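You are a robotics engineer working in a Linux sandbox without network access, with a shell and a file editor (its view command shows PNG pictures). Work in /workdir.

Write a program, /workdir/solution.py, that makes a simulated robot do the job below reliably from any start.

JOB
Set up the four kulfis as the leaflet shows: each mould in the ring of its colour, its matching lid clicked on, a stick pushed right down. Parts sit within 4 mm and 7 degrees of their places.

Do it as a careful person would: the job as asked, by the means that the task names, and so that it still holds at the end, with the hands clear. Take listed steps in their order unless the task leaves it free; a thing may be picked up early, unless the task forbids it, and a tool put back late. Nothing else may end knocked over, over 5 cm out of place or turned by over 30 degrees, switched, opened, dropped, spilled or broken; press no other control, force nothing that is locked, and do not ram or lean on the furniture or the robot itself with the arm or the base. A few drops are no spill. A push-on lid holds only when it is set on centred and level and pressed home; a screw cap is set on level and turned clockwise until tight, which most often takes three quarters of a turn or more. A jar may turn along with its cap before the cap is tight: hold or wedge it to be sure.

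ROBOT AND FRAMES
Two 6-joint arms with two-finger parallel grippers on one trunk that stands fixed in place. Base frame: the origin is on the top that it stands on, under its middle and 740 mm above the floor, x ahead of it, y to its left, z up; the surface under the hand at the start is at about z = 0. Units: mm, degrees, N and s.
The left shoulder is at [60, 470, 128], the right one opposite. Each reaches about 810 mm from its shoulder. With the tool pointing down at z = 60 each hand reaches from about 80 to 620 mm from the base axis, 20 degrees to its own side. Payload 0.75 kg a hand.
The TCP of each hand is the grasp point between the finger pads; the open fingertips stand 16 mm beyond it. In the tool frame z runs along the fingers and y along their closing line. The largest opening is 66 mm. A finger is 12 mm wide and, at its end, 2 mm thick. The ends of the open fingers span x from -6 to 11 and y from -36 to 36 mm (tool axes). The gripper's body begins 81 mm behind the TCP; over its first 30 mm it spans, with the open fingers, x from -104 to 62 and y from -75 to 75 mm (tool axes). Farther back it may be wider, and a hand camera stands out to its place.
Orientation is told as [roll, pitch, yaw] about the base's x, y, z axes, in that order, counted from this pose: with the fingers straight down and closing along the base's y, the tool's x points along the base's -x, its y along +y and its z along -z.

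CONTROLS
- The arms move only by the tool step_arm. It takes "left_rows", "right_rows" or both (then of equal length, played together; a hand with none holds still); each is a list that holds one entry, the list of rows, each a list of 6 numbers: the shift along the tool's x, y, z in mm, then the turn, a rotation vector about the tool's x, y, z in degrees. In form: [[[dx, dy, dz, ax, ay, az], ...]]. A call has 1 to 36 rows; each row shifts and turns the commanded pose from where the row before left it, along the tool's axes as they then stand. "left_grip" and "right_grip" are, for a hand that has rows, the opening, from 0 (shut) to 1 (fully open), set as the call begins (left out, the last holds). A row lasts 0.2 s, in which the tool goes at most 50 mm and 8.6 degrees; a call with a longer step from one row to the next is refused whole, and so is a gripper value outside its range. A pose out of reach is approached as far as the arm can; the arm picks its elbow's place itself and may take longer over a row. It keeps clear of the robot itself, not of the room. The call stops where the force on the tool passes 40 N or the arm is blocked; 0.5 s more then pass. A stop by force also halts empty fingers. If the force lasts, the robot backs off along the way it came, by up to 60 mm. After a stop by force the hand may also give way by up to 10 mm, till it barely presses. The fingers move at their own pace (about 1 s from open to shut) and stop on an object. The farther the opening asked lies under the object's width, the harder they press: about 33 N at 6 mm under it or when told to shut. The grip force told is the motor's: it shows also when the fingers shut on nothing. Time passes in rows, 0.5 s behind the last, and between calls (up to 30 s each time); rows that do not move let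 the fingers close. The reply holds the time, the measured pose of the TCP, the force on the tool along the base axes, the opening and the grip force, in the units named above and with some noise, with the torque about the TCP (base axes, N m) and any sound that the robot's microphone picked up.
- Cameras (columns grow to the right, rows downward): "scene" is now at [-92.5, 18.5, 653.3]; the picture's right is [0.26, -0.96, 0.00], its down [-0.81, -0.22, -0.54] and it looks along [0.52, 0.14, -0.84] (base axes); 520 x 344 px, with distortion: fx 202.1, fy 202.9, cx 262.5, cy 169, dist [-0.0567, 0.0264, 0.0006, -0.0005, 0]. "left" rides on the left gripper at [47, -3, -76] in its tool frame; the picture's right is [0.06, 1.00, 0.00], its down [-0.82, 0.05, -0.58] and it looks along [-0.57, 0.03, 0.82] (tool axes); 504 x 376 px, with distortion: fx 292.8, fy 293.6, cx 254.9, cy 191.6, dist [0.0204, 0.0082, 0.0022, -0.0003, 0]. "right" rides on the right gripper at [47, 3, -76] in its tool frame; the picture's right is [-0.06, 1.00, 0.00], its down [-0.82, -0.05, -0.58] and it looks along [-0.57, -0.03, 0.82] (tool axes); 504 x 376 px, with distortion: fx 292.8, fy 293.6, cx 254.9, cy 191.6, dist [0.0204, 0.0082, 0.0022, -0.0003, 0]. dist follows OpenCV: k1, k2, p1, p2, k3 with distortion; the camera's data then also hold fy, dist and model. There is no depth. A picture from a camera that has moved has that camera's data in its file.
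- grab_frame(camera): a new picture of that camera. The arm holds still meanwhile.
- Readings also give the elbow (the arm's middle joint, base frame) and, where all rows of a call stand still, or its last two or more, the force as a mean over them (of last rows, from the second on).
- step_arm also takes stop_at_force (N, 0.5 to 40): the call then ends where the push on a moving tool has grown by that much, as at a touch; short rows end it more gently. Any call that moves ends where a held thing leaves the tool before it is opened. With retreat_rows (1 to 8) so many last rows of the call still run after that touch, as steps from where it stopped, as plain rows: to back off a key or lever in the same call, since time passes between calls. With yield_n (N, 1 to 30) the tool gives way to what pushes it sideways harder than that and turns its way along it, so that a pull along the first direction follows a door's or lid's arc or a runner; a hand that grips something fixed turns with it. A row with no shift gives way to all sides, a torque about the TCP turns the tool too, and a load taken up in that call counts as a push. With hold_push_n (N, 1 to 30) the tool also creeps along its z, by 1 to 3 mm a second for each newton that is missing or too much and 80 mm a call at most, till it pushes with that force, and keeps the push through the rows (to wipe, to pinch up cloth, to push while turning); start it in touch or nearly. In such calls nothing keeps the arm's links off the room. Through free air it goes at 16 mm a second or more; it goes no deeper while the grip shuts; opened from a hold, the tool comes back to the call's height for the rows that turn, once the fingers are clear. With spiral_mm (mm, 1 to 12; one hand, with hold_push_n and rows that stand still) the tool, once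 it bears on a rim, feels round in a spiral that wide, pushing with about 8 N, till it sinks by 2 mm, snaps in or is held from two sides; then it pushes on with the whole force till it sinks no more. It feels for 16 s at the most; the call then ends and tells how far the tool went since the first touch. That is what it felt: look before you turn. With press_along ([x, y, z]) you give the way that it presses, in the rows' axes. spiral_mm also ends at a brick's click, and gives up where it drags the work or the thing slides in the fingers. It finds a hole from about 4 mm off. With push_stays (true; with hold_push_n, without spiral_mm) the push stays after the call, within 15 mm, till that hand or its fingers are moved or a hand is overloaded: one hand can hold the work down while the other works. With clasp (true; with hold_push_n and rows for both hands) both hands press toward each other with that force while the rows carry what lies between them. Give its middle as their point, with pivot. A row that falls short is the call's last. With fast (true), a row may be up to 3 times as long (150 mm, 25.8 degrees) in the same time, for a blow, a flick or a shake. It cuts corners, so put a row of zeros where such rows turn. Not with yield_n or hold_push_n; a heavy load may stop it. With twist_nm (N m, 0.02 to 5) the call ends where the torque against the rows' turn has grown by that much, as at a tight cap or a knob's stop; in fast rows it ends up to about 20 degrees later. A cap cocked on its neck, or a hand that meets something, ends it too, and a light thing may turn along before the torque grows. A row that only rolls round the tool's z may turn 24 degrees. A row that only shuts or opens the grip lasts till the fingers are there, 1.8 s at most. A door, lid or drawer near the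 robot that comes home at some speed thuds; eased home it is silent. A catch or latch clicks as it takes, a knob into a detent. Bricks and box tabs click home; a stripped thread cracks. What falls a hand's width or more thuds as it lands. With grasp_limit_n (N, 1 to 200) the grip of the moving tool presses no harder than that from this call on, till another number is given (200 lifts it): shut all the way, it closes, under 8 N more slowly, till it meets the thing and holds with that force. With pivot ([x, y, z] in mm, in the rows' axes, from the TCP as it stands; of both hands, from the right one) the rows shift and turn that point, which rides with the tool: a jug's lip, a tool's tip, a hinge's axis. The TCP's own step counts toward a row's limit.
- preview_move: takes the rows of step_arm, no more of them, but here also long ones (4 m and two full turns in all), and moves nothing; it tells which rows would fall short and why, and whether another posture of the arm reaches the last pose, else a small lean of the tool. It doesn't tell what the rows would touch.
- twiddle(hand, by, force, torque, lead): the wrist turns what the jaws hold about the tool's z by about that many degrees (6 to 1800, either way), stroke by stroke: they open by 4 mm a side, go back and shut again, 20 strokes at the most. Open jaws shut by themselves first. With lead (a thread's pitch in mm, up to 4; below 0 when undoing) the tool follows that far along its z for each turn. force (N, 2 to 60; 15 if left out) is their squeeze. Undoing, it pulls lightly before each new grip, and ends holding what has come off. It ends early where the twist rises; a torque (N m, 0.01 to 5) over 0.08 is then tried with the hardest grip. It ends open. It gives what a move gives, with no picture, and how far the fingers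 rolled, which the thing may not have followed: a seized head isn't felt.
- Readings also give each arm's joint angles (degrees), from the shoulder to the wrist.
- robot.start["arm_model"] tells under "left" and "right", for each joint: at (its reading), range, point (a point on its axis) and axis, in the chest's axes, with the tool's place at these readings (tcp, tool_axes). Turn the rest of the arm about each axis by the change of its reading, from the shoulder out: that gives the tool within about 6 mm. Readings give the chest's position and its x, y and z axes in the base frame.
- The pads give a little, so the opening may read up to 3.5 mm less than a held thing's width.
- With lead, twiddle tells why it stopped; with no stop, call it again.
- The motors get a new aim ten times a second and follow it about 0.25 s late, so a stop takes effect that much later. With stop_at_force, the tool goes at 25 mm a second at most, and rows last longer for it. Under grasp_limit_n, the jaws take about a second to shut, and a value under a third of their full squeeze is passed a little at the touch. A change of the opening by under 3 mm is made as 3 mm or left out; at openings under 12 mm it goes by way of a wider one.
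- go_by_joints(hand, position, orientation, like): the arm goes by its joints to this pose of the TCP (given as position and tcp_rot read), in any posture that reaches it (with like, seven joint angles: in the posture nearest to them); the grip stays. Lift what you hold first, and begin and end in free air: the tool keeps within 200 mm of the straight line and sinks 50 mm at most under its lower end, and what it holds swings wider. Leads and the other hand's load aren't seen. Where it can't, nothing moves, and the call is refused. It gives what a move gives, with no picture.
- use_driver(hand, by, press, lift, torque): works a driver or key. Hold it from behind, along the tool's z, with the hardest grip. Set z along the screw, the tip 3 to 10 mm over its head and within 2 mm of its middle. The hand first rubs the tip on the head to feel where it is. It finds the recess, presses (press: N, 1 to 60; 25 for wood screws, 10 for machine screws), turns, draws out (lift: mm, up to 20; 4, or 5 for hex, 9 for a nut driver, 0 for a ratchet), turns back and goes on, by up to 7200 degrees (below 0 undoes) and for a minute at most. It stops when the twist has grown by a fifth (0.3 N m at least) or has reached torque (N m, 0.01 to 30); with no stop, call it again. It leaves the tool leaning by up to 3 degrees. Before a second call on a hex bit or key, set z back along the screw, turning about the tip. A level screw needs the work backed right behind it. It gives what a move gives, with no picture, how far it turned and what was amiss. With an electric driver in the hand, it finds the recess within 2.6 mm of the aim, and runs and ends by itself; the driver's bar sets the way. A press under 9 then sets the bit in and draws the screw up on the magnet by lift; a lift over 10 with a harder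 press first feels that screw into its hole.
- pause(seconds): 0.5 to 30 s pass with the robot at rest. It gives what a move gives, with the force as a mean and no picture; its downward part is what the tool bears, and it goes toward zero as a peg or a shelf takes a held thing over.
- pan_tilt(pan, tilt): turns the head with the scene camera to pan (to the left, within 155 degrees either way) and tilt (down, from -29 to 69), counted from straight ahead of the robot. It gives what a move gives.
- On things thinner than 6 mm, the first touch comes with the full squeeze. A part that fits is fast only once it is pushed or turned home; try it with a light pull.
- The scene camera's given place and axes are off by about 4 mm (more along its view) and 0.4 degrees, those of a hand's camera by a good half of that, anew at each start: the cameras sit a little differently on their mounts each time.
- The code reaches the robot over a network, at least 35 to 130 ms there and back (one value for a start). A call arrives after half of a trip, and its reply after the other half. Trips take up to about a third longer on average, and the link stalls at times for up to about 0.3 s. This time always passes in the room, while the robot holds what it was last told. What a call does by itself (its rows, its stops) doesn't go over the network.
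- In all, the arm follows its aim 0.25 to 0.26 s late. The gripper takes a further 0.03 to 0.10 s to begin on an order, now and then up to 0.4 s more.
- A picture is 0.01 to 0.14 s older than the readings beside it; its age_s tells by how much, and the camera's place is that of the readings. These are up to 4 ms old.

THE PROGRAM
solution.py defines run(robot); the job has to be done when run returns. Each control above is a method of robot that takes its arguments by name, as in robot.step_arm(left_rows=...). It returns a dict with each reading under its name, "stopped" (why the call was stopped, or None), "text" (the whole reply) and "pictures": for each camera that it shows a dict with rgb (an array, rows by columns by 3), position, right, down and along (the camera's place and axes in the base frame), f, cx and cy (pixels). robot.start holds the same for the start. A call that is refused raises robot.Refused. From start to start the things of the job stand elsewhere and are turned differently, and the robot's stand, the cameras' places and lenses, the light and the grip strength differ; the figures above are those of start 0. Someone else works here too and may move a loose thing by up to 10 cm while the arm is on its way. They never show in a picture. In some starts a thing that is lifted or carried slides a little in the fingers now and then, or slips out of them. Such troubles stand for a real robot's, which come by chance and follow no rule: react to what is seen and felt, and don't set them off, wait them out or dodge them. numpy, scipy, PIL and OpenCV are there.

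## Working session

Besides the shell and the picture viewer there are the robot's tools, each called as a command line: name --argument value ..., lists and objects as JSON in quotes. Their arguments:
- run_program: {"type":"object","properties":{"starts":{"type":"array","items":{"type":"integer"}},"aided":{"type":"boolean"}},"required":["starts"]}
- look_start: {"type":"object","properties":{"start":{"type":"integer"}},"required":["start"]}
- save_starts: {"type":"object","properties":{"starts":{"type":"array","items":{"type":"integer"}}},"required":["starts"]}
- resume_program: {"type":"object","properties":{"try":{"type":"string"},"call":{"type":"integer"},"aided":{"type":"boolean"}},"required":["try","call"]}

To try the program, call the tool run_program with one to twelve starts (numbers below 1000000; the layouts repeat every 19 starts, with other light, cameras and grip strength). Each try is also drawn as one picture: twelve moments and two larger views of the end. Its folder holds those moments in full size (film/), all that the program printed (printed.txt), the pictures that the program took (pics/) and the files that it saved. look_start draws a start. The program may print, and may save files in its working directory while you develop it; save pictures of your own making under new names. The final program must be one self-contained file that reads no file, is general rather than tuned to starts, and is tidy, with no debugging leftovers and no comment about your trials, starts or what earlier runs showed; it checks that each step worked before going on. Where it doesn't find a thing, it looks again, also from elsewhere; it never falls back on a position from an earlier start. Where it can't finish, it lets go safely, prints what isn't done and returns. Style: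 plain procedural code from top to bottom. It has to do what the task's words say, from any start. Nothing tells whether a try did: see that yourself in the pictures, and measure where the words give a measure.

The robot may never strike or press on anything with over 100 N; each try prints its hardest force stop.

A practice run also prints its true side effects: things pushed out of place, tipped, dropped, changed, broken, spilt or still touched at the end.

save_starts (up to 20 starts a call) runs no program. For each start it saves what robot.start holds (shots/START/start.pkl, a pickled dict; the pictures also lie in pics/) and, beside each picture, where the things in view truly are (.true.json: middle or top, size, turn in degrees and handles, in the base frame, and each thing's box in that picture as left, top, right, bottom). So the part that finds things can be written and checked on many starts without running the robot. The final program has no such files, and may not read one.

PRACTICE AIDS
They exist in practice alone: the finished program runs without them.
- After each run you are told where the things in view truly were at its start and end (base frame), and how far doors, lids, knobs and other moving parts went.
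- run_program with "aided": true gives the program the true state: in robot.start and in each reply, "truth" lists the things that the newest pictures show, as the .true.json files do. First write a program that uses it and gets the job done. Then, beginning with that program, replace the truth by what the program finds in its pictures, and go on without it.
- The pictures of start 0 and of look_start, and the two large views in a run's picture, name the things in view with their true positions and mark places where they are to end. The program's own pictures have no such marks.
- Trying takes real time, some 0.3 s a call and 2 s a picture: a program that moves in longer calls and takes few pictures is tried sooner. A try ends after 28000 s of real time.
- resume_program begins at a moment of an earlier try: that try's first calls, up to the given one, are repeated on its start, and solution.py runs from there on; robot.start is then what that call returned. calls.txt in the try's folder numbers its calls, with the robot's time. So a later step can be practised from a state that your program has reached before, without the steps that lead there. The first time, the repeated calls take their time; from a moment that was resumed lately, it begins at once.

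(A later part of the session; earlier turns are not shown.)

```bash
cd /workdir && cat src/p8_handle.py src/p9_run.py
```

```text
# ---------------------------------------------------------------- handling parts

def with_axis(held, axis):
    """The hold with the part's axis set, and its own y axis along the fingers' closing line."""
    x = unit(np.cross([0.0, 1.0, 0.0], axis))
    return dict(held, axes=np.stack([x, np.cross(axis, x), axis], -1))


def holding(hand):
    """Whether the fingers still have their part; if not, it is noted as lost about here."""
    arm = arms[hand]
    if arm["held"] and not -4.5 < arm["gap"] - arm["held"]["width"] < 4.0:
        say('LOST', arm['held']['name'], arm['gap'])
        world["lost"][arm["held"]["name"]] = middle_of(in_base(hand))
        arm["held"] = None
    return arm["held"] is not None


def back_off(hand):
    tip, tool = hand_pose(hand)
    return slide(hand, tip - tool[:, 2] * STAND_OFF, tool, 16.0) or slide(hand, tip + UP * STAND_OFF, tool, 16.0)


def approach(hand, hold):
    """Bring the open fingers round a part in stages, looking at it from each. True if they got there."""
    name, pictures = hold["name"], []
    part = world["parts"][name]
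    azimuth = best_azimuth(hand, hold, part, True)[1]
    if azimuth is None:
        return False
    q, wide = joints_for(hand, *hand_at(hold, part, azimuth))[None], min(hold["width"] + 20, FULL_GAP)
    grip(hand, wide if not lies_flat(part) and finger_room(hand, q, wide, part)[0] > 7 else hold["width"] + 9)
    for back, shift, share in ((STAND_OFF, 5.0, 0.3), (18.0, 3.0, 0.0)):
        tip, tool = hand_at(hold, part, azimuth)
        tip = tip - tool[:, 2] * back
        if not (slide(hand, tip, tool) if pictures else travel(hand, joints_for(hand, tip, tool))):
            break
        learn_bias(hand)
        pictures.append(take_picture(hand))
        seen = refit(part, pictures[-1:], shift)
        say('  pick look', back, seen['foot'] - part['foot'], 'tilt %.1f' % tilt_of(seen), '%.2f' % seen['support'], seen['seen'])
        if not plain(seen, share):
            break
        part = world["parts"][name] = refit(seen, pictures, 2.0)
    else:
        tip, tool = hand_at(hold, part, azimuth)
        lowest = (tip + np.vstack(finger_pieces(arms[hand]["gap"])) @ tool.T)[:, 2].min()
        above = max(BOARD_TOP + 4 - lowest, 0.0)            # a board may lie there, so the last bit goes by feel
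        tip = tip + UP * above - tool[:, 1] * [1, 1, 0] * 13 * slope_by_rack(part, tip, tool)
        if slide(hand, tip, tool, 6.0) and settle(hand, tip, tool, 1.4, 3) < 4:
            return above == 0 or touch_down(hand, tip, tool, above + (5.0 if lies_flat(part) else 1.5))
    say('NO APPROACH', len(pictures))
    arms[hand]["failed"].append(hand_at(hold, part, azimuth))
    if pictures:
        back_off(hand)
    return False


def touch_down(hand, tip, tool, depth):
    """From this pose, let the hand down till it bears on something, by so much at the most."""
    if not slide(hand, tip, tool, 6.0):
        return False
    for sunk in np.arange(3.0, depth, 3.0):
        if arms[hand]["force"][2] > 4:
            break
        slide(hand, tip - UP * sunk, tool, 6.0)
        say('   touch', sunk, hand_pose(hand)[0] - tip, 'F', arms[hand]['force'])
    return True


def nudge(name):
    """Bear lightly on a part that can't be taken, and drag or roll it out of its corner. True if that was done."""
    for hand in HANDS:
        park(hand)
    part = world["parts"][name]
    plan = plan_nudge(part)
    say('nudge', name, plan and (plan[0], plan[1], plan[2][:, 2], plan[3]))
    if plan is None:
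        return False
    hand, tip, tool, way = plan
    world["nudges"].append((tip, way))
    grip(hand, 0.0)
    if not travel(hand, joints_for(hand, tip + UP * STAND_OFF, tool)):
        return False
    learn_bias(hand)
    if touch_down(hand, tip + UP * 10, tool, 25.0):
        path = joints_for(hand, hand_pose(hand)[0] - UP * 4 + way * np.linspace(0, NUDGE, 11)[:, None], tool)
        if not np.isnan(path).any() and follow(hand, path, 6.0):
            world["parts"][name] = dict(part, foot=part["foot"] + way * NUDGE * 0.6)
        say('  dragged', hand_pose(hand)[0] - tip, 'F', arms[hand]['force'])
    return slide(hand, hand_pose(hand)[0] + UP * STAND_OFF, tool)


def take(hand, hold):
    """Shut the fingers on the part that stands between them. True if they have it."""
    arm, name = arms[hand], hold["name"]
    part, opening = world["parts"][name], arm["gap"]
    if not -4.5 < grip(hand, 0.0) - hold["width"] < 3.0:
        say('MISSED', arm['gap'], hand_pose(hand)[0])
        arm["failed"].append(hand_pose(hand))
        grip(hand, opening)
        back_off(hand)
        return False
    tip, tool = hand_pose(hand)
    axis, height = unit(tool.T @ part["axes"][:, 2] * [1, 0, 1]), -hold["foot"] @ hold["axes"][:, 2]
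    gripped = tool.T @ (part["foot"] + part["axes"][:, 2] * height - tip) * [1, 0, 1]
    arm["held"] = with_axis(dict(hold, foot=gripped - axis * height), axis)
    say('  gripped', arm['gap'], arm['held']['foot'] - hold['foot'])
    del world["parts"][name]
    world["seated"].pop(name, None)
    return True


def raise_part(hand):
    """Lift the held part straight up, clear of what it stands in. True if the hand still has it."""
    part, (tip, tool) = in_base(hand), hand_pose(hand)
    in_stand = distance_to(world["stand"], part["foot"] * [1, 1, 0] + UP * 20) < 0
    slide(hand, tip + UP * max(40.0, (MOUTH[part["kind"]] + 20 - part["foot"][2]) * in_stand), tool, 8.0)
    return holding(hand)


def release(hand):
    """Open the fingers a little and note where the part is left."""
    part = in_base(hand)
    grip(hand, part["width"] + 8)
    arms[hand]["held"] = None
    world["parts"][part["name"]] = part


def pose_over(hand, goal, azimuth, height):
    """The hand's pose with its part's foot at this height over the goal."""
    return hand_at(arms[hand]["held"], dict(goal, foot=np.r_[goal["foot"][:2], height]), azimuth)


def put_down(hand, stop):
    """Lower the held part onto the table in this pose till it touches, and leave it."""
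    azimuth, floor = best_azimuth(hand, arms[hand]["held"], stop, False)[1], stop["foot"][2]
    if azimuth is None or not travel(hand, joints_for(hand, *pose_over(hand, stop, azimuth, floor + 45))):
        return False
    touch_down(hand, *pose_over(hand, stop, azimuth, floor + 12), 22.0)
    if holding(hand):
        release(hand)
    back_off(hand)
    return True


def hand_over(giver, goal):
    """Offer the held part to the other hand, which takes it by its free end. True if that hand has it."""
    arm, taker = arms[giver], OTHER[giver]
    hold, name, put = arm["held"], arm["held"]["name"], put_costs(taker, goal)
    cost, q, tilt = plan_meeting(giver, hold, np.minimum(put, np.where(np.abs(TILTS) < 50, 30.0, np.inf)))
    say('meeting', cost, q, tilt)
    if q is None or not travel(giver, q, 3) or not holding(giver):
        return False
    part = in_base(giver)
    world["parts"][name] = end_for_end(part) if name[0] == "stick" else part
    arm.update(held=None, offering=True)
    new_hold = hold_of(part, tilt)
    taken = any(look_for(taker, name, 65) and approach(taker, new_hold) and take(taker, new_hold) for _ in range(2))
    if taken:
        grip(giver, hold["width"] + 14)
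        back_off(giver)
    arm.update(held=None if taken else hold, offering=False)
    world["parts"].pop(name, None)
    park(giver if taken else taker)
    return taken and holding(taker)


def watch(hand, colour, views):
    """The other hand looks at the held part and at what is to take it, from a new side. The hold is then corrected
    so that the part lies against it as the views show. False if one of the two isn't seen."""
    arm, part = arms[hand], in_base(hand)
    anchor = under(part["kind"], colour)
    aim = (seat(part["name"], colour)["foot"] * [1, 1, 0] + UP * MOUTH[part["kind"]] + part["foot"]) / 2
    for _ in range(3):
        picture = look_at(OTHER[hand], aim, 180, 66, [anchor["name"], part["name"], "stand"],
                          [view["sight"] for view in views], 100.0)
        if not picture or not holding(hand):
            return False
        view = anchored(picture, anchor)
        views.append(dict(sight=picture["sight"]))
        if view is None:
            continue
        tip, tool = hand_pose(hand)
        view = dict(view, eye=(view["eye"] - tip) @ tool, axes=tool.T @ view["axes"])
        found = find_in_hand(arm["held"], view)
        say('  held', found['foot'] - arm['held']['foot'], turn_vector(found['axes'] @ arm['held']['axes'].T)[:2], '%.2f' % found['support'], found['seen'])
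        if plain(found, 0.4):
            views[-1] = view
            both = fit(found, [view for view in views if "eye" in view][-2:], [3, 3, 3, 1.5, 3, 1.5], (6, 4, 2, 2))
            say('  joint', both['foot'] - arm['held']['foot'], turn_vector(both['axes'] @ arm['held']['axes'].T)[:2], '%.2f' % both['support'])
            agree = both["support"] > 0.85 * found["support"]
            held = both if agree else found
            arm["held"] = with_axis(held, held["axes"][:, 2])
            if agree:
                return True
    return False


def find_in_hand(held, view):
    """The held part fitted to a view in the hand's frame: near where it is believed, else slid or swung in the grip."""
    spread = [5, 4, 5, 1.5, 5, 1.5]
    best = max((fit(held, [view], spread, reaches) for reaches in ((5, 3, 2, 2), (14, 10, 6, 4, 2, 2))), key=proof)
    for swing in (-10, 10, -20, 20, -32, 32) if best["support"] < SUPPORT[held["kind"]] + 0.05 else ():
        swung = dict(held, foot=about(1, swing) @ held["foot"], axes=about(1, swing) @ held["axes"])
        best = max(best, fit(swung, [view], spread, (16, 10, 6, 4, 2, 2)), key=proof)
    return best


def line_up(hand, colour, azimuth):
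    """Bring the held part just over its seat and true it up there by the other hand's camera. True if that worked."""
    arm, kind = arms[hand], arms[hand]["held"]["kind"]
    goal, mouth, views = seat(arm["held"]["name"], colour), MOUTH[kind], []
    if not travel(hand, joints_for(hand, *pose_over(hand, goal, azimuth, mouth + 36))):
        return False
    arm["planned"] = [joints_for(hand, *pose_over(hand, goal, azimuth, z)) for z in np.linspace(HOME[kind], mouth, 4)]
    lined = (holding(hand) and watch(hand, colour, views) and slide(hand, *pose_over(hand, goal, azimuth, mouth + 14))
             and holding(hand) and watch(hand, colour, views))
    arm["planned"] = []
    return lined


def lower(hand, colour, azimuth):
    """Let the held part down into its seat. False if it bears on something before it is in."""
    arm, kind = arms[hand], arms[hand]["held"]["kind"]
    goal, bottom = seat(arm["held"]["name"], colour), DESCENT[kind][-1]
    if in_base(hand)["foot"][2] > MOUTH[kind]:
        tip, tool = pose_over(hand, goal, azimuth, MOUTH[kind] + 6)
        slide(hand, tip, tool, 6.0)
        learn_bias(hand)
        if not holding(hand) or settle(hand, tip, tool, 0.9, 6, arm["held"]["foot"], height_counts=False) > 4:
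            return False
    for height in (*DESCENT[kind], bottom - 2, bottom - 4, bottom - 7):
        if holding(hand) and in_base(hand)["foot"][2] > max(height, bottom + 1.5):
            slide(hand, *pose_over(hand, goal, azimuth, height), 5.0)
            if holding(hand): say('   down', height, in_base(hand)['foot'] - goal['foot'] * [1, 1, 0], 'F', arm['force'])
            if arm["force"][2] > 6:
                break
    return holding(hand) and in_base(hand)["foot"][2] < MOUTH[kind] - {"mould": 32, "lid": 2.5, "stick": 12}[kind]


def bear_down(hand, tip, tool, most, travel_limit):
    """From this pose, press straight down harder and harder: till a snap is heard, the force is most, or the hand
    has sunk by travel_limit. Then ease off. True if a snap was heard."""
    arm = arms[hand]
    q = joints_for(hand, tip, tool)
    _, _, joints, axes = chain(hand, q + arm["zero"])
    give = -np.cross(axes, tip - joints)[:, 2] / 1000 / STIFFNESS
    for force in np.arange(6.0, most + 12, 3.5):
        command = q + sag(hand, q) + arm["bias"] + give * force
        went = send(hand, [*np.linspace(arm["command"], command, 4)[1:], command])
        say('   press', force, hand_pose(hand)[0] - tip, 'F', arm['force'], world['heard'])
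        if not went or "snap" in world["heard"] or arm["force"][2] > most or hand_pose(hand)[0][2] < tip[2] - travel_limit:
            break
    send(hand, np.linspace(arm["command"], arm["q"] + sag(hand, arm["q"]) + arm["bias"], 7)[1:])
    return "snap" in world["heard"]


def drive_home(hand, kind):
    """With the part in its seat: push a stick to the bottom, press a lid on beside its hub. Then let go.
    True if a lid clicked."""
    tip, tool = hand_pose(hand)
    if kind == "stick":
        bear_down(hand, tip, tool, 10.0, 14.0)
    if holding(hand):
        release(hand)
    clicked = kind == "lid" and ("snap" in world["heard"] or bear_down(hand, tip - UP * 1.5, tool, 35.0, 9.0))
    back_off(hand)
    return clicked


def insert(hand, colour):
    """Bring the held part into its seat, in a few goes if need be. True once it is in."""
    arm = arms[hand]
    name = arm["held"]["name"]
    for _ in range(3):
        azimuth = best_azimuth(hand, arm["held"], seat(name, colour), False)[1]
        if azimuth is None:
            return False
        world["heard"] = ""
        if line_up(hand, colour, azimuth) and lower(hand, colour, azimuth):
            return True
        say('NOT IN', azimuth)
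        if not holding(hand) or (in_base(hand)["foot"][2] < MOUTH[name[0]] + 25 and not raise_part(hand)):
            return False
        arm["failed"].append(hand_at(arm["held"], seat(name, colour), azimuth))
        check_stand(OTHER[hand], colour)
        park(OTHER[hand])
    return False


def let_go(hand):
    """Leave what the hand holds on the bare table, or failing that as low as it gets."""
    if not holding(hand):
        return
    part = in_base(hand)
    standing = [dict(part, foot=spot, axes=np.eye(3)) for spot in bare_spots(part)]
    if not any(holding(hand) and put_down(hand, stop) for stop in stopovers(part) + standing) and holding(hand):
        release(hand)
        back_off(hand)
# ---------------------------------------------------------------- the job

def find_stand():
    """With the arms out of the way, find the leaflet and the stand by the head camera, or else the stand by a hand's."""
    robot, stand = world["robot"], dict(score=0.0)
    for pan, tilt in ((8, 55), (25, 50), (-12, 50), (8, 42)):
        take_readings(robot.pan_tilt(pan=pan, tilt=tilt))
        picture = take_picture("scene")
        world.setdefault("overview", picture)
        if world["leaflet"] is KEEP_OUT:
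            world["leaflet"] = search_leaflet(picture)
        if stand["score"] < 0.4:
            stand = search_stand(picture)
        if stand["score"] >= 0.4 and world["leaflet"] is not KEEP_OUT:
            break
    for spot in TABLE_SPOTS:
        if stand["score"] >= 0.4:
            return stand
        hand = nearest_hand(np.r_[spot, 0.0])
        picture = look_at(hand, np.r_[spot, 40.0], 340, 30)
        stand = search_stand(picture) if picture else stand
        park(hand)
    return None


def nearest_hand(place):
    return min(HANDS, key=lambda hand: length(place - shoulder(hand)))


def prepare():
    """Find the stand, true up the arms on it, and find the parts. False if there is no working without more."""
    for _ in range(2):
        for hand in HANDS:
            park(hand)
        first_seen = world["stand"] = find_stand()
        if first_seen and calibrate():
            if world["leaflet"] is not KEEP_OUT:
                world["leaflet"]["foot"] += np.clip(world["stand"]["foot"] - first_seen["foot"], -15, 15)
            sweep([(kind, colour) for kind in ("lid", "mould") for colour in COLOURS] + STICKS)
            place_rack()
            say('leaflet', world['leaflet'], 'rack', world['rack'])
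            return True
    return False


def part_for(kind, colour):
    """The name of the part for this kulfi. Of the sticks: the one that is in it, else one just lost, else the nearest
    of those least tried."""
    if kind != "stick":
        return kind, colour
    ring, parts = seat(STICKS[0], colour)["foot"], world["parts"]
    usable = [name for name in STICKS if world["seated"].get(name, colour) == colour]
    return min(usable, key=lambda name: (name not in world["seated"], name not in world["lost"], world["goes"].get(name, 0),
                                         length(parts[name]["foot"] - ring) if name in parts else np.inf))


def finish_seated(name):
    """A part that is in its seat but not home: come down on it with the handier hand and drive it home."""
    part = world["parts"][name]
    for hand in HANDS:
        park(hand)
    costs = {hand: tilt_costs(hand, part, part, True) + (TILTS / 25) ** 2 for hand in HANDS}
    hand = min(HANDS, key=lambda h: costs[h].min())
    colour, hold = world["seated"][name], hold_of(part, TILTS[costs[hand].argmin()])
    world["heard"] = ""
    if not approach(hand, hold):
        return hand, False
    if name[0] == "lid":
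        grip(hand, GRASP["lid"][2] + 8)
    elif take(hand, hold):
        held, tool = arms[hand]["held"], hand_pose(hand)[1]
        lower(hand, colour, np.degrees(np.arctan2(*(tool @ held["axes"])[1::-1, 0])))
    else:
        return hand, False
    return hand, drive_home(hand, name[0])


def fetch(name, colour, may_relay):
    """Take a loose part and bring it into its seat, or to a stop on the way. Returns the hand, and whether it clicked."""
    hand = nearest_hand(world["parts"][name]["foot"])
    for _ in range(5):
        park(OTHER[hand])
        if name not in world["parts"]:
            break
        if not examine(hand, name):
            sweep([name], middle_of(world["parts"].pop(name)))
            continue
        goal = seat(name, colour)
        looking, arms[hand]["q"] = arms[hand]["q"], parking_pose(hand)      # it makes way if the other hand is to go
        route = plan_route(world["parts"][name], goal, may_relay)
        arms[hand]["q"] = looking
        if route is None:
            if may_relay and nudge(name):
                continue
            break
        if route["hand"] != hand:
            hand = route["hand"]
            continue
        world["parts"][name] = route["part"]
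        if not (approach(hand, route["hold"]) and take(hand, route["hold"])):
            continue
        if raise_part(hand):
            if route["to"] == "other hand" and hand_over(hand, goal):
                hand, route["to"] = OTHER[hand], "seat"
            if route["to"] == "seat" and insert(hand, colour):
                return hand, drive_home(hand, name[0])
            if route["to"] == "table" and holding(hand) and put_down(hand, route["stop"]):
                continue
        let_go(hand)
        break
    return hand, False


def deliver(name, colour, may_relay):
    """One go at getting a part home. True if it is seen there, or a lid was heard to click."""
    say('=====', name, colour)
    world["goes"][name] = world["goes"].get(name, 0) + 1
    last = world["lost"].pop(name, world["stand"]["foot"])
    if name not in world["parts"] and not sweep([name], last):
        return False
    again = name in world["seated"]
    hand, clicked = finish_seated(name) if again else fetch(name, colour, may_relay)
    last = middle_of(world["parts"][name]) if name in world["parts"] else world["lost"].get(name)
    if last is None or length((last - seat(name, colour)["foot"])[:2]) > 30:
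        return False
    world["seated"].pop(name, None)
    rise = inspect(OTHER[hand], name, colour)
    if clicked:
        world["parts"][name], world["seated"][name] = seat(name, colour), colour
    pressed = name[0] != "lid" or again and world["goes"][name] > 3
    if clicked or pressed and rise is not None and rise < (1.5 if name[0] == "lid" else 3.0):
        world["done"].add(name)
    elif name not in world["parts"]:
        world["lost"][name] = last
    return name in world["done"]


def fill(kind):
    """Give every kulfi its part of this kind, awkward ones first. True if all four are home."""
    def awkwardness(colour):
        part = world["parts"].get(part_for(kind, colour))
        far = length(seat((kind, colour), colour)["foot"] - shoulder(nearest_hand(part["foot"]))) if part else 0.0
        return far + 1000 * (part is not None and tilt_of(part) > 45)

    queue, tried = sorted(COLOURS, key=awkwardness, reverse=True), set()
    for _ in range(18):
        colour = queue.pop(0)
        name = part_for(kind, colour)
        if not deliver(name, colour, kind == "stick" or colour in tried or not queue):
            queue.insert(0 if name in world["lost"] else len(queue), colour)
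        tried.add(colour)
        if not queue or must_stop():
            break
    return not queue


def run(robot):
    wake(robot)
    if prepare():
        for kind in ("mould", "lid", "stick"):
            if not fill(kind):
                break
    for hand in HANDS:
        let_go(hand)
        if not park(hand):
            back_off(hand)
    home = {(name[0], world["seated"][name]) for name in world["done"]}
    missing = [f"{colour} {kind}" for kind in HOME for colour in COLOURS if (kind, colour) not in home]
    print("Not done: " + ", ".join(missing) if missing else "All four kulfis are set up.")
```

```bash
cd /workdir && cat src/p6_find.py
```

```text
# ---------------------------------------------------------------- finding and following things

def in_base(hand):
    """What the hand holds, in the base frame."""
    tip, tool = hand_pose(hand)
    held = arms[hand]["held"]
    return dict(held, foot=tip + tool @ held["foot"], axes=tool @ held["axes"])


def others_than(name):
    things = [*world["parts"].values(), world["stand"], *(in_base(hand) for hand in HANDS if arms[hand]["held"])]
    return [thing for thing in things if thing and thing["name"] != name]


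def tilt_of(thing):
    return angle(thing["axes"][:, 2], UP)


def lies_flat(thing):
    """Whether this is a stick that has fallen over."""
    return thing["kind"] == "stick" and tilt_of(thing) > 45 and middle_of(thing)[2] < STAND_TOP + 20


def look_at(hand, target, distance, slant, ignoring=(), unlike=(), row=110.0):
    """A picture of a place from about this far and this slanted from straight down, past all things but those to
    ignore, and not along the sights in unlike. None if the hand can't get to see it."""
    arm = arms[hand]
    q, sight = view_poses(hand, target, distance * np.array([1.0, 1.15, 1.35, 1.6, 1.9, 2.2]),
                          slant + np.array([-12, 0, 12]), row, (-30, 0, 30), range(-120, 121, 15))
    if not len(q) or must_stop():
        return None
    eyes = camera_pose(hand, q)[0]
    cost = strain(q) + np.abs(angle(sight, -UP) - slant) / 25 + 3 * (length(eyes - target) / distance - 1)
    cost += length(q - arm["q"]) / 100
    cost += sum(8 * np.maximum(1 - angle(sight[:, :2], other[:2]) / 60, 0) for other in unlike)
    if ignoring:
        others = [thing for thing in others_than(None) if thing["name"] not in ignoring]
        cost += sum(2 * hidden(np.tile(target + shift, (len(q), 1)), eyes, others) for shift in (0, *spokes(4) * 14))
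    rays = target - sight[:, None] * np.arange(35.0, distance - 30, 15.0)[:, None]
    cost += np.maximum(28 - cKDTree(arm_cloud(OTHER[hand])).query(rays)[0].min(1), 0) / 2
    points, floor = hand_points(FULL_GAP)[::3], BOARD_TOP if world["rack"] else 115.0
    for batch in np.array_split(q[np.argsort(cost)], len(q) // 40 + 1):
        for pose in batch[clearance(hand, batch, points, floor=floor) > 20][:4]:
            if travel(hand, pose, 2):
                if arm["gap"] < FULL_GAP - 3:
                    grip(hand, FULL_GAP)
                picture = take_picture(hand)
                return dict(picture, sight=unit(target - picture["eye"]))
    return None


def refit(thing, pictures, shift):
    """A known thing fitted to new pictures, in which it may seem shifted by about so much."""
    tips = thing["kind"] == "lid" and thing["name"] not in world["done"] or tilt_of(thing) > COCKED / 2
    spread = [shift, shift, shift * 0.5] + [shift if tips else 1.0] * 3
    if thing["kind"] == "stand":
        spread[3:] = 0.3, 0.3, shift / 2
    elif lies_flat(thing):
        spread[2:5] = 0.2, 0.3, 0.3
    reach = np.clip(shift * 1.6 * pictures[-1]["f"] / length(middle_of(thing) - pictures[-1]["eye"]), 4, 16)
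    starts = [[*np.geomspace(reach, 2, 5).round(), 2]] + [[4, 3, 2, 2]] * int(reach > 6)
    return max((fit(thing, pictures, spread, reaches, others_than(thing["name"])) for reaches in starts), key=proof)


def proof(thing):
    return thing["support"] * min(thing["seen"] / EDGES[thing["kind"]], 1.0) ** 0.3


def plain(thing, share=1.0):
    """Whether a fit is a sure sighting; a thing that is where it was expected needs only a share of the proof."""
    kind = thing["kind"]
    return thing["support"] >= SUPPORT[kind] * (0.7 + 0.3 * share) and thing["seen"] >= EDGES[kind] * share


def notice(picture, name, fallen, mistaken=()):
    """Search the picture for a loose part, away from all other known things and from what was mistaken for it, and
    enter it if it is plainly there."""
    kind, others, stand = name[0], others_than(name), world["stand"]
    area = picture["open"].copy()
    for colour in [name[1]] if fallen and kind != "stick" else COLOURS:
        ring = ring_offset(colour) + spokes(12) * 32 + UP * STAND_TOP
        blank(area, picture, stand["foot"] + ring @ stand["axes"].T)
    for other in [*others, *mistaken]:
        if other is not stand:
            blank(area, picture, (body_of(other)[:, None] + spokes(4) * 5 * (fallen and kind == "stick")).reshape(-1, 3))
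    found = []
    for guess in search(dict(picture, open=area), kind, "wood" if kind == "stick" else name[1], 3, fallen):
        racked = kind == "stick" and tilt_of(guess) < 45
        part = refit({**guess, "name": name, "hidden below": RACK_TOP + 4 if racked else -50}, [picture], 7.0)
        end_on = kind == "stick" and not racked and abs(part["axes"][:, 2] @ unit(middle_of(part) - picture["eye"])) > 0.85
        if plain(part) and not end_on and all(distance_to(other, middle_of(part)) > 16 * racked for other in others):
            usual = 0.2 * racked + 0.1 * (kind == "stick" and tilt_of(guess) > 85)
            found.append((part["support"] + 0.3 * guess["score"] + usual, part))
    if found:
        world["parts"][name] = max(found, key=lambda entry: entry[0])[1]
    return bool(found)


def sweep(names, around=None):
    """Look over the table till the named parts are all found. A part that was lost is looked for near around first,
    and each sighting of it is checked from close by."""
    spots = TABLE_SPOTS if around is None else [around[:2], *sorted(TABLE_SPOTS, key=lambda s: length(s - around[:2]))]
    for slant in (40, 22):
        mistaken = []
        for spot in spots:
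            missing = [name for name in names if name not in world["parts"]]
            if not missing:
                return True
            hand = "left" if spot[1] > 40 else "right"
            park(OTHER[hand])
            picture = look_at(hand, np.r_[spot, 40.0], 320, slant, row=125.0)
            for name in missing if picture else ():
                for _ in range(3):
                    seen = notice(picture, name, around is not None or slant < 40, mistaken)
                    if not seen or around is None or examine(hand, name):
                        break
                    say('MISTAKEN', middle_of(world['parts'][name]))
                    mistaken.append(world["parts"].pop(name))
    return all(name in world["parts"] for name in names)


def place_rack():
    """The rack lies under the row of sticks. It follows them for as long as all four stand in it."""
    feet = np.array([part["foot"] * [1, 1, 0] for name, part in world["parts"].items()
                     if name[0] == "stick" and tilt_of(part) < 20 and name not in world["seated"]])
    if len(feet) > (3 if world["rack"] else 1):
        x, y, _ = np.linalg.svd(feet - feet.mean(0))[2][0]
        world["rack"] = dict(kind="rack", foot=np.median(feet, 0), axes=about(2, np.degrees(np.arctan2(y, x))))


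def keep_track(picture, shift=7.0):
    """Bring the loose parts that the picture should show up to date. Returns the names of those that it does show."""
    shown = set()
    for name, part in list(world["parts"].items()):
        if name not in world["seated"] and length(middle_of(part) - picture["eye"]) < 330:
            fitted = refit(part, [picture], shift)
            if plain(fitted, 0.5):
                shown.add(name)
                if plain(fitted):
                    world["parts"][name] = fitted
            elif fitted["seen"] >= EDGES[name[0]] and notice(picture, name, False):
                shown.add(name)
    if world["rack"]:
        place_rack()
    return shown


def look_for(hand, name, slant):
    """Look closely at a loose part, from a second side if need be, and enter it as it is seen. Returns the picture
    that shows it, or None."""
    part, sights = world["parts"][name], []
    for _ in range(2):
        picture = look_at(hand, middle_of(part), 200, slant, [name], sights)
        if picture:
            sights.append(picture["sight"])
            if name in keep_track(picture) or notice(picture, name, True):
                return picture
            shifted = [dict(part, foot=part["foot"] + picture["axes"] @ shift) for shift in spokes(6) * 12]
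            best = max((refit(guess, [picture], 7.0) for guess in shifted), key=proof)
            if plain(best, 0.7):
                world["parts"][name] = best
                return picture
    return None


def true_heights(hand, name, first):
    """One picture leaves open how high the ends of a fallen stick lie; settle that by two more from other sides.
    False if they don't agree on a stick."""
    stick, pictures = world["parts"][name], [first]
    for slant in (12, 50):
        picture = look_at(hand, middle_of(stick), 200, slant, [name], [p["sight"] for p in pictures])
        pictures += [picture] if picture else []
    eye, heights = first["eye"], np.arange(3.0, 90.0, 3.0)[:, None]
    ends = [eye + (end["foot"] - eye) * (heights - eye[2]) / (end["foot"] - eye)[2] for end in (stick, end_for_end(stick))]
    axes = np.array([frame_of(top - foot) for foot in ends[0] for top in ends[1]])
    feet = (ends[0][:, None] + ends[1]).reshape(-1, 3) / 2 - axes[..., 2] * HEIGHT["stick"] / 2
    best = np.argmax(sum(match(picture, "wood", pattern("stick"), feet, axes) for picture in pictures))
    fits = [fit(guess, pictures, [6, 6, 3, 3, 3, 3], (7, 5, 3, 2, 2), others_than(name))
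            for guess in (stick, dict(stick, foot=feet[best], axes=axes[best]))]
    say('  heights', [(f['foot'], end_for_end(f)['foot'], round(f['support'], 2), f['seen']) for f in fits])
    stick = max(fits, key=proof)
    world["parts"][name] = end_for_end(stick) if tilt_of(stick) > 90 else stick
    return stick["support"] > 0.55


def examine(hand, name):
    """Make sure where a loose part is: which way up if it is a lid, how high if it is a fallen stick. False if it is
    not there."""
    picture = look_for(hand, name, 45)
    part = world["parts"][name]
    if picture and name[0] == "lid":
        turned = dict(part, foot=part["foot"] + part["axes"][:, 2] * SKIRT_TOP, axes=part["axes"] * [-1, 1, -1])
        ways = [part, refit(turned, [picture], 7.0)]
        say('  ways', [(round(tilt_of(w)), round(w['support'], 2), w['seen']) for w in ways])
        world["parts"][name] = max(ways, key=lambda way: way["support"] + 0.11 * (tilt_of(way) > 90))
    elif picture and lies_flat(part):
        return true_heights(hand, name, picture)
    return picture is not None


def check_stand(hand, colour):
    """Look at the stand about one ring, and let all that is in it follow if it has been moved."""
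    old, sights = world["stand"], []
    for distance, slant in ((210, 40), (300, 40), (330, 25), (280, 50)):
        ring = middle_of(old) + old["axes"] @ ring_offset(colour) * 0.6
        picture = look_at(hand, ring, distance, slant, unlike=sights, row=85.0)
        if not picture:
            continue
        sights.append(picture["sight"])
        new = refit(old, [picture], 4.0)
        if not plain(new, 0.5):
            guess = search_stand(picture)
            new = refit(guess, [picture], 8.0) if guess["score"] > 0.25 else new
        if plain(new, 0.5):
            move_stand(new)
            return True
    return False


def move_stand(new):
    old = world["stand"]
    axes = about(2, np.degrees(np.arctan2(*new["axes"][1::-1, 0])))
    world["stand"] = dict(old, foot=(middle_of(new) - UP * STAND_TOP) * [1, 1, 0], axes=axes)
    for name in world["seated"]:
        part = world["parts"][name]
        foot = world["stand"]["foot"] + axes @ old["axes"].T @ (part["foot"] - old["foot"])
        world["parts"][name] = dict(part, foot=foot)


def seat(name, colour):
    """Where a part belongs."""
    stand = world["stand"]
    return dict(name=name, kind=name[0], tint="wood" if name[0] == "stick" else colour, axes=np.eye(3),
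                foot=stand["foot"] + stand["axes"] @ ring_offset(colour) + UP * HOME[name[0]])


def under(kind, colour):
    """The thing that takes a part of this kind."""
    return world["stand"] if kind == "mould" else world["parts"]["mould" if kind == "lid" else "lid", colour]


def anchored(picture, anchor):
    """The picture with its camera shifted so that the anchor is seen just where it is believed to be."""
    seen = refit(anchor, [picture], 5.0)
    say('  anchor', anchor['name'], middle_of(seen) - middle_of(anchor), seen['support'], seen['seen'], 'sight', unit(middle_of(anchor) - picture['eye']), round(length(middle_of(anchor) - picture['eye'])))
    return dict(picture, eye=picture["eye"] + middle_of(anchor) - middle_of(seen)) if plain(seen, 0.4) else None


def seated_poses(goal):
    """The ways in which a part can sit in its seat, in groups: straight, and failing that askew."""
    if goal["kind"] == "stick":
        return [[dict(goal, foot=goal["foot"] + UP * rise) for rise in (0, 20, 40, 60)]]
    rim = goal["foot"] * [1, 1, 0] + UP * MOUTH[goal["kind"]]
    return [[goal], [dict(goal, foot=rim + UP * 2 + axes @ (goal["foot"] - rim), axes=axes)
                     for axes in turn(spokes(6) * COCKED)]]


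def inspect(hand, name, colour):
    """Look whether a part is in its seat, and enter it as it is found there. Returns how far it stands above home;
    None if it is not there."""
    goal, sights = seat(name, colour), []
    anchor = under("stick", colour) if name[0] == "stick" else world["stand"]
    world["parts"][name] = goal
    for attempt in range(4):
        aim = goal["foot"] * [1, 1, 0] + UP * (MOUTH[name[0]] + 10)
        picture = look_at(hand, aim, 200, 58, [name, anchor["name"], "stand", ("mould", colour)], sights, 100.0)
        if not picture:
            hand = OTHER[hand]
            park(OTHER[hand])
            continue
        sights.append(picture["sight"])
        view = anchored(picture, anchor)
        for guesses in seated_poses(goal):
            part = max((refit(guess, [view or picture], 3.0 if view else 5.0) for guess in guesses), key=proof)
            if plain(part, 0.3):
                break
        off = middle_of(part) - middle_of(goal)
        say('  inspect', name, off, 'tilt %.1f' % tilt_of(part), '%.2f' % part['support'], part['seen'])
        if plain(part, 0.3) and length(off[:2]) < 4 + attempt and tilt_of(part) < COCKED / 2 and (view or attempt):
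            world["parts"][name], world["seated"][name] = dict(goal, foot=goal["foot"] + UP * max(off[2], 0)), colour
            stand = refit(world["stand"], [picture], 3.0)
            if plain(stand, 0.6):
                move_stand(stand)
            return off[2]
        if plain(part, 0.6) and attempt > 1:
            world["parts"][name] = part
            return None
    del world["parts"][name]
    return None
```

```bash
cd /workdir && cat src/p1_base.py src/p2_motion.py
```

```text
"""Set up four kulfis: every mould into its ring, then the lids clicked on, then the sticks pushed down.

Millimetres, degrees, newtons. A part's pose is its foot (middle of its underside) and its up axis.
A hand's pose is the middle between its fingertips and the tool's axes.
"""
import cv2
import numpy as np
from scipy.optimize import least_squares
from scipy.spatial import cKDTree
from scipy.spatial.transform import Rotation

# ---------------------------------------------------------------- the robot

HANDS = ("left", "right")
OTHER = {"left": "right", "right": "left"}
MIRROR = {"left": -1.0, "right": 1.0}
UPPER_ARM, ELBOW_BEND, FOREARM, WRIST_TO_TCP = 305.94, 11.31, 300.0, 199.7
JOINT_LOW = np.array([-100.0, -75.0, 24.0, -150.0, 18.0, -168.0])
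JOINT_HIGH = np.array([120.0, 64.0, 150.0, 150.0, 121.0, 168.0])
TIP_IN_TOOL = np.array([3.5, 0.0, 16.0])
FULL_GAP = 66.0
TOOL_DOWN = np.diag([-1.0, 1.0, -1.0])
UP = np.array([0.0, 0.0, 1.0])
LENS = ("f", "fy", "cx", "cy", "dist")
FINGERTIP_EDGES = np.array([[(4.8, 2.5, -1.0), (9.0, 10.5, -21.0), (-1, 0, 0)],        # from, to, way into the finger
                            [(3.5, 0.0, -0.1), (-3.5, 0.0, 0.2), (0, 1, 0)],
                            [(-5.9, 0.0, -2.5), (-9.0, 0.0, -21.0), (1, 0, 0)]])
SAG = np.array([0.0, 0.155, 0.17, 0.0, 0.4, 0.0])             # degrees a joint gives per N m of its own weight
STICTION = np.array([0.26, 0.2, 0.42, 0.12, 0.15, 0.2])       # degrees a moving joint trails its command
STIFFNESS = np.array([3.6, 3.6, 4.8, 1.4, 1.4, 0.8])          # N m for each degree that a joint is held back
STICTION_PER_NM = np.array([0.0, 0.07, 0.0, 0.0, 0.0, 0.0])

# ---------------------------------------------------------------- the kit

COLOURS = ("yellow", "green", "pink", "brown")                # in their order along the stand
STICKS = [("stick", number) for number in range(4)]           # the other parts are named (kind, colour)
RING_PITCH, RING_OUTER, RING_INNER = 72.0, 29.85, 21.8
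STAND_TOP, RACK_TOP, BOARD_TOP = 49.0, 33.0, 9.0
BOXES = {"stand": (150.0, 40.0, STAND_TOP), "rack": (81.0, 16.0, RACK_TOP)}           # half length, half width, top
LEAFLET_SLOPE, LEAFLET_HALF = 60.0, 222.0
KEEP_OUT = dict(foot=np.array([470.0, 0.0, 0.0]), half=500.0)         # stands for the leaflet till that is seen
LEAFLET_DISCS = [(68.5, -90.0 - 28.8 * i, 0.0) for i in range(4)]     # its lids from above: up the sheet, across it
WALL_AHEAD, WALL_RIGHT, WALL_LEFT = 680.0, -620.0, 950.0      # the walls stand no nearer than this
HEIGHT = {"mould": 80.0, "lid": 21.0, "stick": 115.0}
PIVOT = {"mould": 58.0, "lid": 12.0, "stick": 70.0, "stand": STAND_TOP, "ring": 0.0, "fingers": 0.0}   # best-seen height
SOLIDS = {      # from height, to height, radius below, radius above
    "mould": [(0.0, 65.0, 15.5, 23.0), (65.0, 80.0, 23.0, 23.0)], "lid": [(0.0, 12.0, 27.0, 27.0), (12.0, 21.0, 8.0, 8.0)],
    "stick": [(0.0, 115.0, 3.0, 3.0)],
    "pole": [(0.0, 700.0, 35.0, 35.0)], "base": [(0.0, 40.0, 110.0, 110.0), (40.0, 170.0, 70.0, 70.0)],
}
PROFILES = {    # corners from foot to top: radius, height, whether the next face is coloured, whether the corner shows
    "mould": [(0.0, 0.0, 0, 0), (15.5, 0.0, 0, 1), (21.4, 52.1, 1, 1), (22.9, 65.0, 0, 1), (22.9, 80.0, 0, 0),
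              (21.8, 80.0, 0, 0), (21.8, 76.0, 0, 0)],
    "lid": [(3.3, 12.0, 1, 0), (3.3, 8.5, 1, 1), (23.8, 8.5, 1, 1), (23.8, 0.0, 1, 1), (26.4, 0.0, 1, 1),
            (26.6, 12.5, 1, 1), (8.0, 12.5, 1, 1), (8.0, 21.0, 1, 1), (5.3, 21.0, 1, 1), (3.8, 16.5, 0, 0)],
    "stick": [(0.0, 0.0, 1, 0), (1.6, 0.0, 1, 0), (3.0, 3.0, 1, 0), (3.0, 112.0, 1, 0), (1.6, 115.0, 1, 0),
              (0.0, 115.0, 1, 0)],
}
OUTSIDE = {"mould": 9.0, "lid": 25.0, "stick": -1.0}       # edges beyond this radius stand against the background
TINTS = {       # hue, its half width, and the least saturation, in log-ratio colour space
    "yellow": (-77.0, 15.0, 0.36), "green": (-118.0, 25.0, 0.22), "pink": (26.0, 28.0, 0.12),
    "brown": (-36.0, 28.0, 0.15), "wood": (-64.0, 17.0, 0.18),
}
SUPPORT = {"stand": 0.6, "mould": 0.62, "lid": 0.66, "stick": 0.78}   # the least share of found edges for a sighting
EDGES = {"stand": 170, "mould": 85, "lid": 80, "stick": 45}           # and the least number of edge points in view
HOME = {"mould": 7.0, "lid": 79.5, "stick": 19.5}                     # the height of each part's foot when it is home
MOUTH = {"mould": STAND_TOP, "lid": 87.0, "stick": 100.5}              # the height at which its foot goes in
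GRASP = {       # height of the fingers' lowest corner, their reach past the axis, the width there, lift at the goal
    "mould": (59.0, 12.0, 45.8, 80.0), "lid": (14.0, 6.0, 16.0, 45.0), "stick": (93.0, 6.0, 6.0, 115.0),
}
WAIST = {"mould": (22.0, 38.0), "stick": (57.0, 6.0)}                 # height and width of a grasp for tight places
SKIRT_TOP, SKIRT_WIDTH = 11.5, 53.0                                   # an upturned lid is taken by its skirt
DESCENT = {"mould": (43, 34, 20, 8), "lid": (87, 83, 80.5), "stick": (100, 96, 91, 70, 45, 26, 19)}    # heights of the foot
COCKED = 12.0                                                         # how far a part leans that is caught askew in its seat
SIGHT_RANGE, STAND_OFF, NUDGE = 520.0, 50.0, 44.0
RELAY_COST, HAND_OVER_COST = 7.0, 14.0
MOST_MISHAPS = 6
TILTS = np.arange(-170.0, 181.0, 10.0)
TABLE_SPOTS = [(380, 520), (380, 300), (250, 400), (420, -330), (420, -120), (280, -220), (240, 580), (240, 220),
               (260, -400), (260, -40), (420, 90), (190, 90), (430, 660), (180, -220), (170, 330), (400, -500),
               (70, 220), (100, 660), (70, -220), (300, 780)]

arms = {}       # per hand: command, readings and calibration
world = {}      # the robot, the last reply and all that has been seen


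# ---------------------------------------------------------------- geometry

def unit(v):
    v = np.asarray(v, float)
    return v / np.maximum(np.linalg.norm(v, axis=-1, keepdims=True), 1e-9)


def length(v):
    return np.linalg.norm(v, axis=-1)


def angle(a, b):
    return np.degrees(np.arccos(np.clip((unit(a) * unit(b)).sum(-1), -1, 1)))


def turn(vector):
    return Rotation.from_rotvec(vector, degrees=True).as_matrix()


def turn_vector(matrix):
    return Rotation.from_matrix(matrix).as_rotvec(degrees=True)


def about(axis, degrees):
    """Rotation matrices about base axis 0, 1 or 2, for any array of angles."""
    a = np.radians(np.asarray(degrees, float))
    i, j = (axis + 1) % 3, (axis + 2) % 3
    m = np.zeros(a.shape + (3, 3))
    m[..., axis, axis] = 1
    m[..., i, i] = m[..., j, j] = np.cos(a)
    m[..., j, i], m[..., i, j] = np.sin(a), -np.sin(a)
    return m


def frame_of(axis):
    """Axes whose z is the given direction."""
    z = unit(axis)
    x = unit(np.cross([0.0, 1.0, 0.0], z) if abs(z[2]) > 0.7 else np.cross(UP, z))
    return np.stack([x, np.cross(z, x), z], -1)


def spokes(count):
    a = np.arange(count) * 2 * np.pi / count
    return np.c_[np.cos(a), np.sin(a), np.zeros(count)]


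# ---------------------------------------------------------------- kinematics

def shoulder(hand):
    return np.array([60.0, -470.0 * MIRROR[hand], 127.9])


def chain(hand, q):
    """TCP, tool axes, and the point and axis of every joint."""
    s = MIRROR[hand]
    waist = about(2, s * q[..., 0])
    elbow = shoulder(hand) + (waist @ about(1, q[..., 1] + ELBOW_BEND))[..., 2] * UPPER_ARM
    forearm = waist @ about(1, q[..., 1] + q[..., 2])
    wrist = elbow + forearm[..., 2] * FOREARM
    rolled = forearm @ about(2, s * q[..., 3])
    tool = rolled @ about(1, q[..., 4]) @ about(2, s * q[..., 5])
    base = np.broadcast_to(shoulder(hand), wrist.shape)
    points = np.stack([base, base, elbow, wrist, wrist, wrist], -2)
    axes = np.stack([s * waist[..., 2], waist[..., 1], waist[..., 1],
                     s * forearm[..., 2], rolled[..., 1], s * tool[..., 2]], -2)
    return wrist + tool[..., 2] * WRIST_TO_TCP, tool, points, axes


def solve_joints(hand, tcp, tool):
    """Joint angles for TCP poses, elbow up; NaN where the arm is too short."""
    s = MIRROR[hand]
    w = tcp - tool[..., 2] * WRIST_TO_TCP - shoulder(hand)
    d = length(w)
    with np.errstate(invalid="ignore"):
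        lift = np.degrees(np.arccos((UPPER_ARM ** 2 + d * d - FOREARM ** 2) / (2 * UPPER_ARM * d)))
        fold = np.degrees(np.arccos((d * d - UPPER_ARM ** 2 - FOREARM ** 2) / (2 * UPPER_ARM * FOREARM)))
    heading = np.degrees(np.arctan2(w[..., 1], w[..., 0]))
    lean = angle(w, UP) - lift
    m = np.swapaxes(about(2, heading) @ about(1, lean + fold), -1, -2) @ tool
    wrist = np.degrees([s * np.arctan2(m[..., 1, 2], m[..., 0, 2]), np.arccos(np.clip(m[..., 2, 2], -1, 1)),
                        s * np.arctan2(m[..., 2, 1], -m[..., 2, 0])])
    return np.stack([s * heading, lean - ELBOW_BEND, fold + ELBOW_BEND, *wrist], -1)


def hand_pose(hand, q=None):
    """Where the fingertips truly are at these joint readings (default: the present ones)."""
    arm = arms[hand]
    tcp, tool = chain(hand, (arm["q"] if q is None else q) + arm["zero"])[:2]
    return tcp + tool @ arm["tip"], tool


def joints_for(hand, tip, tool):
    arm = arms[hand]
    return solve_joints(hand, tip - tool @ arm["tip"], tool) - arm["zero"]


def joint_margin(q):
    """Degrees to the nearest limit of the range in use; negative where out of it."""
    return np.nan_to_num(np.minimum(q - JOINT_LOW, JOINT_HIGH - q).min(-1), nan=-99.0)


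def weight_torques(hand, q):
    tcp, tool, points, axes = chain(hand, q)
    torques = np.zeros(6)
    for mass, centre, joints in ((0.8, (points[1] + points[2]) / 2, 2), (0.75, (points[2] + points[3]) / 2, 4),
                                 (0.9, points[3] + tool[:, 2] * 70, 6)):
        torques[:joints] -= np.cross(axes, centre - points)[:joints, 2] * mass * 9.81e-3
    return torques


# ---------------------------------------------------------------- motion

def take_readings(reply):
    world["reply"] = reply
    world["heard"] += str(reply.get("heard", ""))
    for hand in HANDS:
        tool = Rotation.from_euler("xyz", reply[hand + "_tcp_rot"], degrees=True).as_matrix() @ TOOL_DOWN
        q = solve_joints(hand, np.array(reply[hand + "_position"], float), tool)
        told = np.delete(np.array(reply[hand + "_joint angles"], float), 2)
        arms[hand]["q"] = q if np.abs(q - told).max() < 1.5 else told
        arms[hand]["gap"] = reply[hand + "_finger_gap"]
        arms[hand]["force"] = np.array(reply.get(hand + "_mean force", reply[hand + "_force"]), float)


def sag(hand, q):
    return -SAG * weight_torques(hand, q)


def stiction(hand, q):
    return STICTION + STICTION_PER_NM * np.abs(weight_torques(hand, q))


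def send(hand, commands, **options):
    """Play joint commands as rows. True if the call ran through."""
    arm, robot = arms[hand], world["robot"]
    tcp, tool = chain(hand, np.array([arm["command"], *commands]))[:2]
    back = np.swapaxes(tool[:-1], 1, 2)
    rows = np.c_[(back @ np.diff(tcp, axis=0)[..., None])[..., 0], turn_vector(back @ tool[1:])]
    try:
        reply = robot.step_arm(**{hand + "_rows": [rows.tolist()]}, **options)
    except robot.Refused:
        world["mishaps"] += 1
        return False
    take_readings(reply)
    arm["command"] = np.array(commands[-1])
    if reply["stopped"] or any("out of reach" in key for key in reply):
        arm["command"] = arm["q"].copy()
        world["mishaps"] += "left the tool" not in str(reply["stopped"])
        return False
    return True


def must_stop():
    """Whether the arms have met things, or fallen short, too often for it to be safe to go on."""
    return world["mishaps"] > MOST_MISHAPS


def follow(hand, path, speed=36.0, rest=0):
    """Go through joint poses at up to speed mm a row, leading each joint by its sag and friction."""
    arm = arms[hand]
    began = previous = arm["q"]
    command, rows = arm["command"], []
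    for q in path:
        way = np.clip((q - previous) / 0.08, -1, 1)
        goal = q + sag(hand, q) + arm["bias"] + way * stiction(hand, q)
        tcp, tool = chain(hand, np.linspace(command, goal, 9))[:2]
        turned = length(turn_vector(np.swapaxes(tool[:-1], 1, 2) @ tool[1:])).max()
        count = int(max(length(np.diff(tcp, axis=0)).max() * 8 / speed, turned * 8 / 7.5)) + 1
        rows += list(np.linspace(command, goal, count + 1)[1:])
        began, previous, command = previous, q, goal
    rows += [command] * rest
    for first in range(0, len(rows), 36):
        if not send(hand, rows[first:first + 36]):
            return False
    arm["moved"] = np.where((arm["q"] - began) * way > 0, arm["q"] - began, 0.0)
    arrived = length(hand_pose(hand)[0] - hand_pose(hand, path[-1])[0]) < 45
    world["mishaps"] += not arrived
    return arrived


def learn_bias(hand):
    """After a move in free air: take over what the sag and friction model has missed."""
    arm = arms[hand]
    q, moved = arm["q"], arm["moved"]
    lead, band = arm["command"] - q - sag(hand, q), stiction(hand, q)
    slid = np.abs(moved) > 0.12
    seen = np.where(slid, lead - np.sign(moved) * band, np.clip(arm["bias"], lead - band, lead + band))
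    arm["bias"] = np.clip(arm["bias"] + 0.6 * (seen - arm["bias"]), -3.5, 3.5)


def settle(hand, tip, tool, within, tries, point=np.zeros(3), height_counts=True):
    """Bring a point that rides on the hand onto its goal, by the joint readings. Returns how far off it is left."""
    for attempt in range(tries + 1):
        now, axes = hand_pose(hand)
        off = now + axes @ point - tip - tool @ point
        allowed = UP * np.clip(off[2], -2.5, 5.0) * (not height_counts)
        left = length(off - allowed)
        there = left < within and length(turn_vector(axes @ tool.T)) < within + 0.7
        if there or attempt == tries or length(arms[hand]["force"]) > 14:
            break
        goal = joints_for(hand, tip + allowed, tool)
        if np.isnan(goal).any() or not follow(hand, [goal], 12.0):
            return np.inf
        learn_bias(hand)
    return left


def straight(hand, tip, tool, step=12.0):
    """Joint poses along the straight line from the hand to this pose."""
    now, axes = hand_pose(hand)
    twist = turn_vector(tool @ axes.T)
    count = int(max(length(tip - now) / step, length(twist) / 6)) + 1
    t = np.linspace(0, 1, count + 1)[1:, None]
    return joints_for(hand, now + (tip - now) * t, turn(twist * t) @ axes)


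def slide(hand, tip, tool, speed=12.0):
    path = straight(hand, tip, tool, speed * 0.7)
    return not np.isnan(path).any() and follow(hand, path, speed)


def grip(hand, gap, **options):
    arm = arms[hand]
    send(hand, [arm["command"]] * 2, **{hand + "_grip": float(np.clip(gap / FULL_GAP, 0, 1))}, **options)
    for _ in range(4):
        before = arm["gap"]
        if abs(before - gap) < 1.0:
            break
        send(hand, [arm["command"]])
        if abs(arm["gap"] - before) < 0.3:
            break
    return arm["gap"]


def wake(robot):
    """The first command is the level pose, from which the soft arms have sagged a little."""
    world.clear()
    world.update(robot=robot, white={}, stand=None, calibration=np.zeros(27), parts={}, rack=None, seated={},
                 done=set(), lost={}, goes={}, nudges=[], heard="", mishaps=0, leaflet=KEEP_OUT)
    for hand in HANDS:
        arms[hand] = dict(zero=np.zeros(6), tip=TIP_IN_TOOL.copy(), bias=np.zeros(6), moved=np.zeros(6), held=None,
                          planned=[], offering=False, failed=[])
    take_readings(robot.start)
    for hand in HANDS:
        arm = arms[hand]
        tcp, tool = chain(hand, arm["q"])[:2]
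        picture = robot.start["pictures"][hand]
        axes = np.array([picture["right"], picture["down"], picture["along"]]).T
        arm["mount"] = (tool.T @ (picture["position"] - tcp), turn(turn_vector(tool.T @ axes)))
        arm["given mount"] = arm["mount"]
        arm["lens"] = {key: picture[key] for key in LENS}
        arm["command"] = arm["q"] + sag(hand, arm["q"])
        if length(turn_vector(tool @ TOOL_DOWN)) < 3:
            arm["command"] = solve_joints(hand, tcp + UP * 9, TOOL_DOWN)
```

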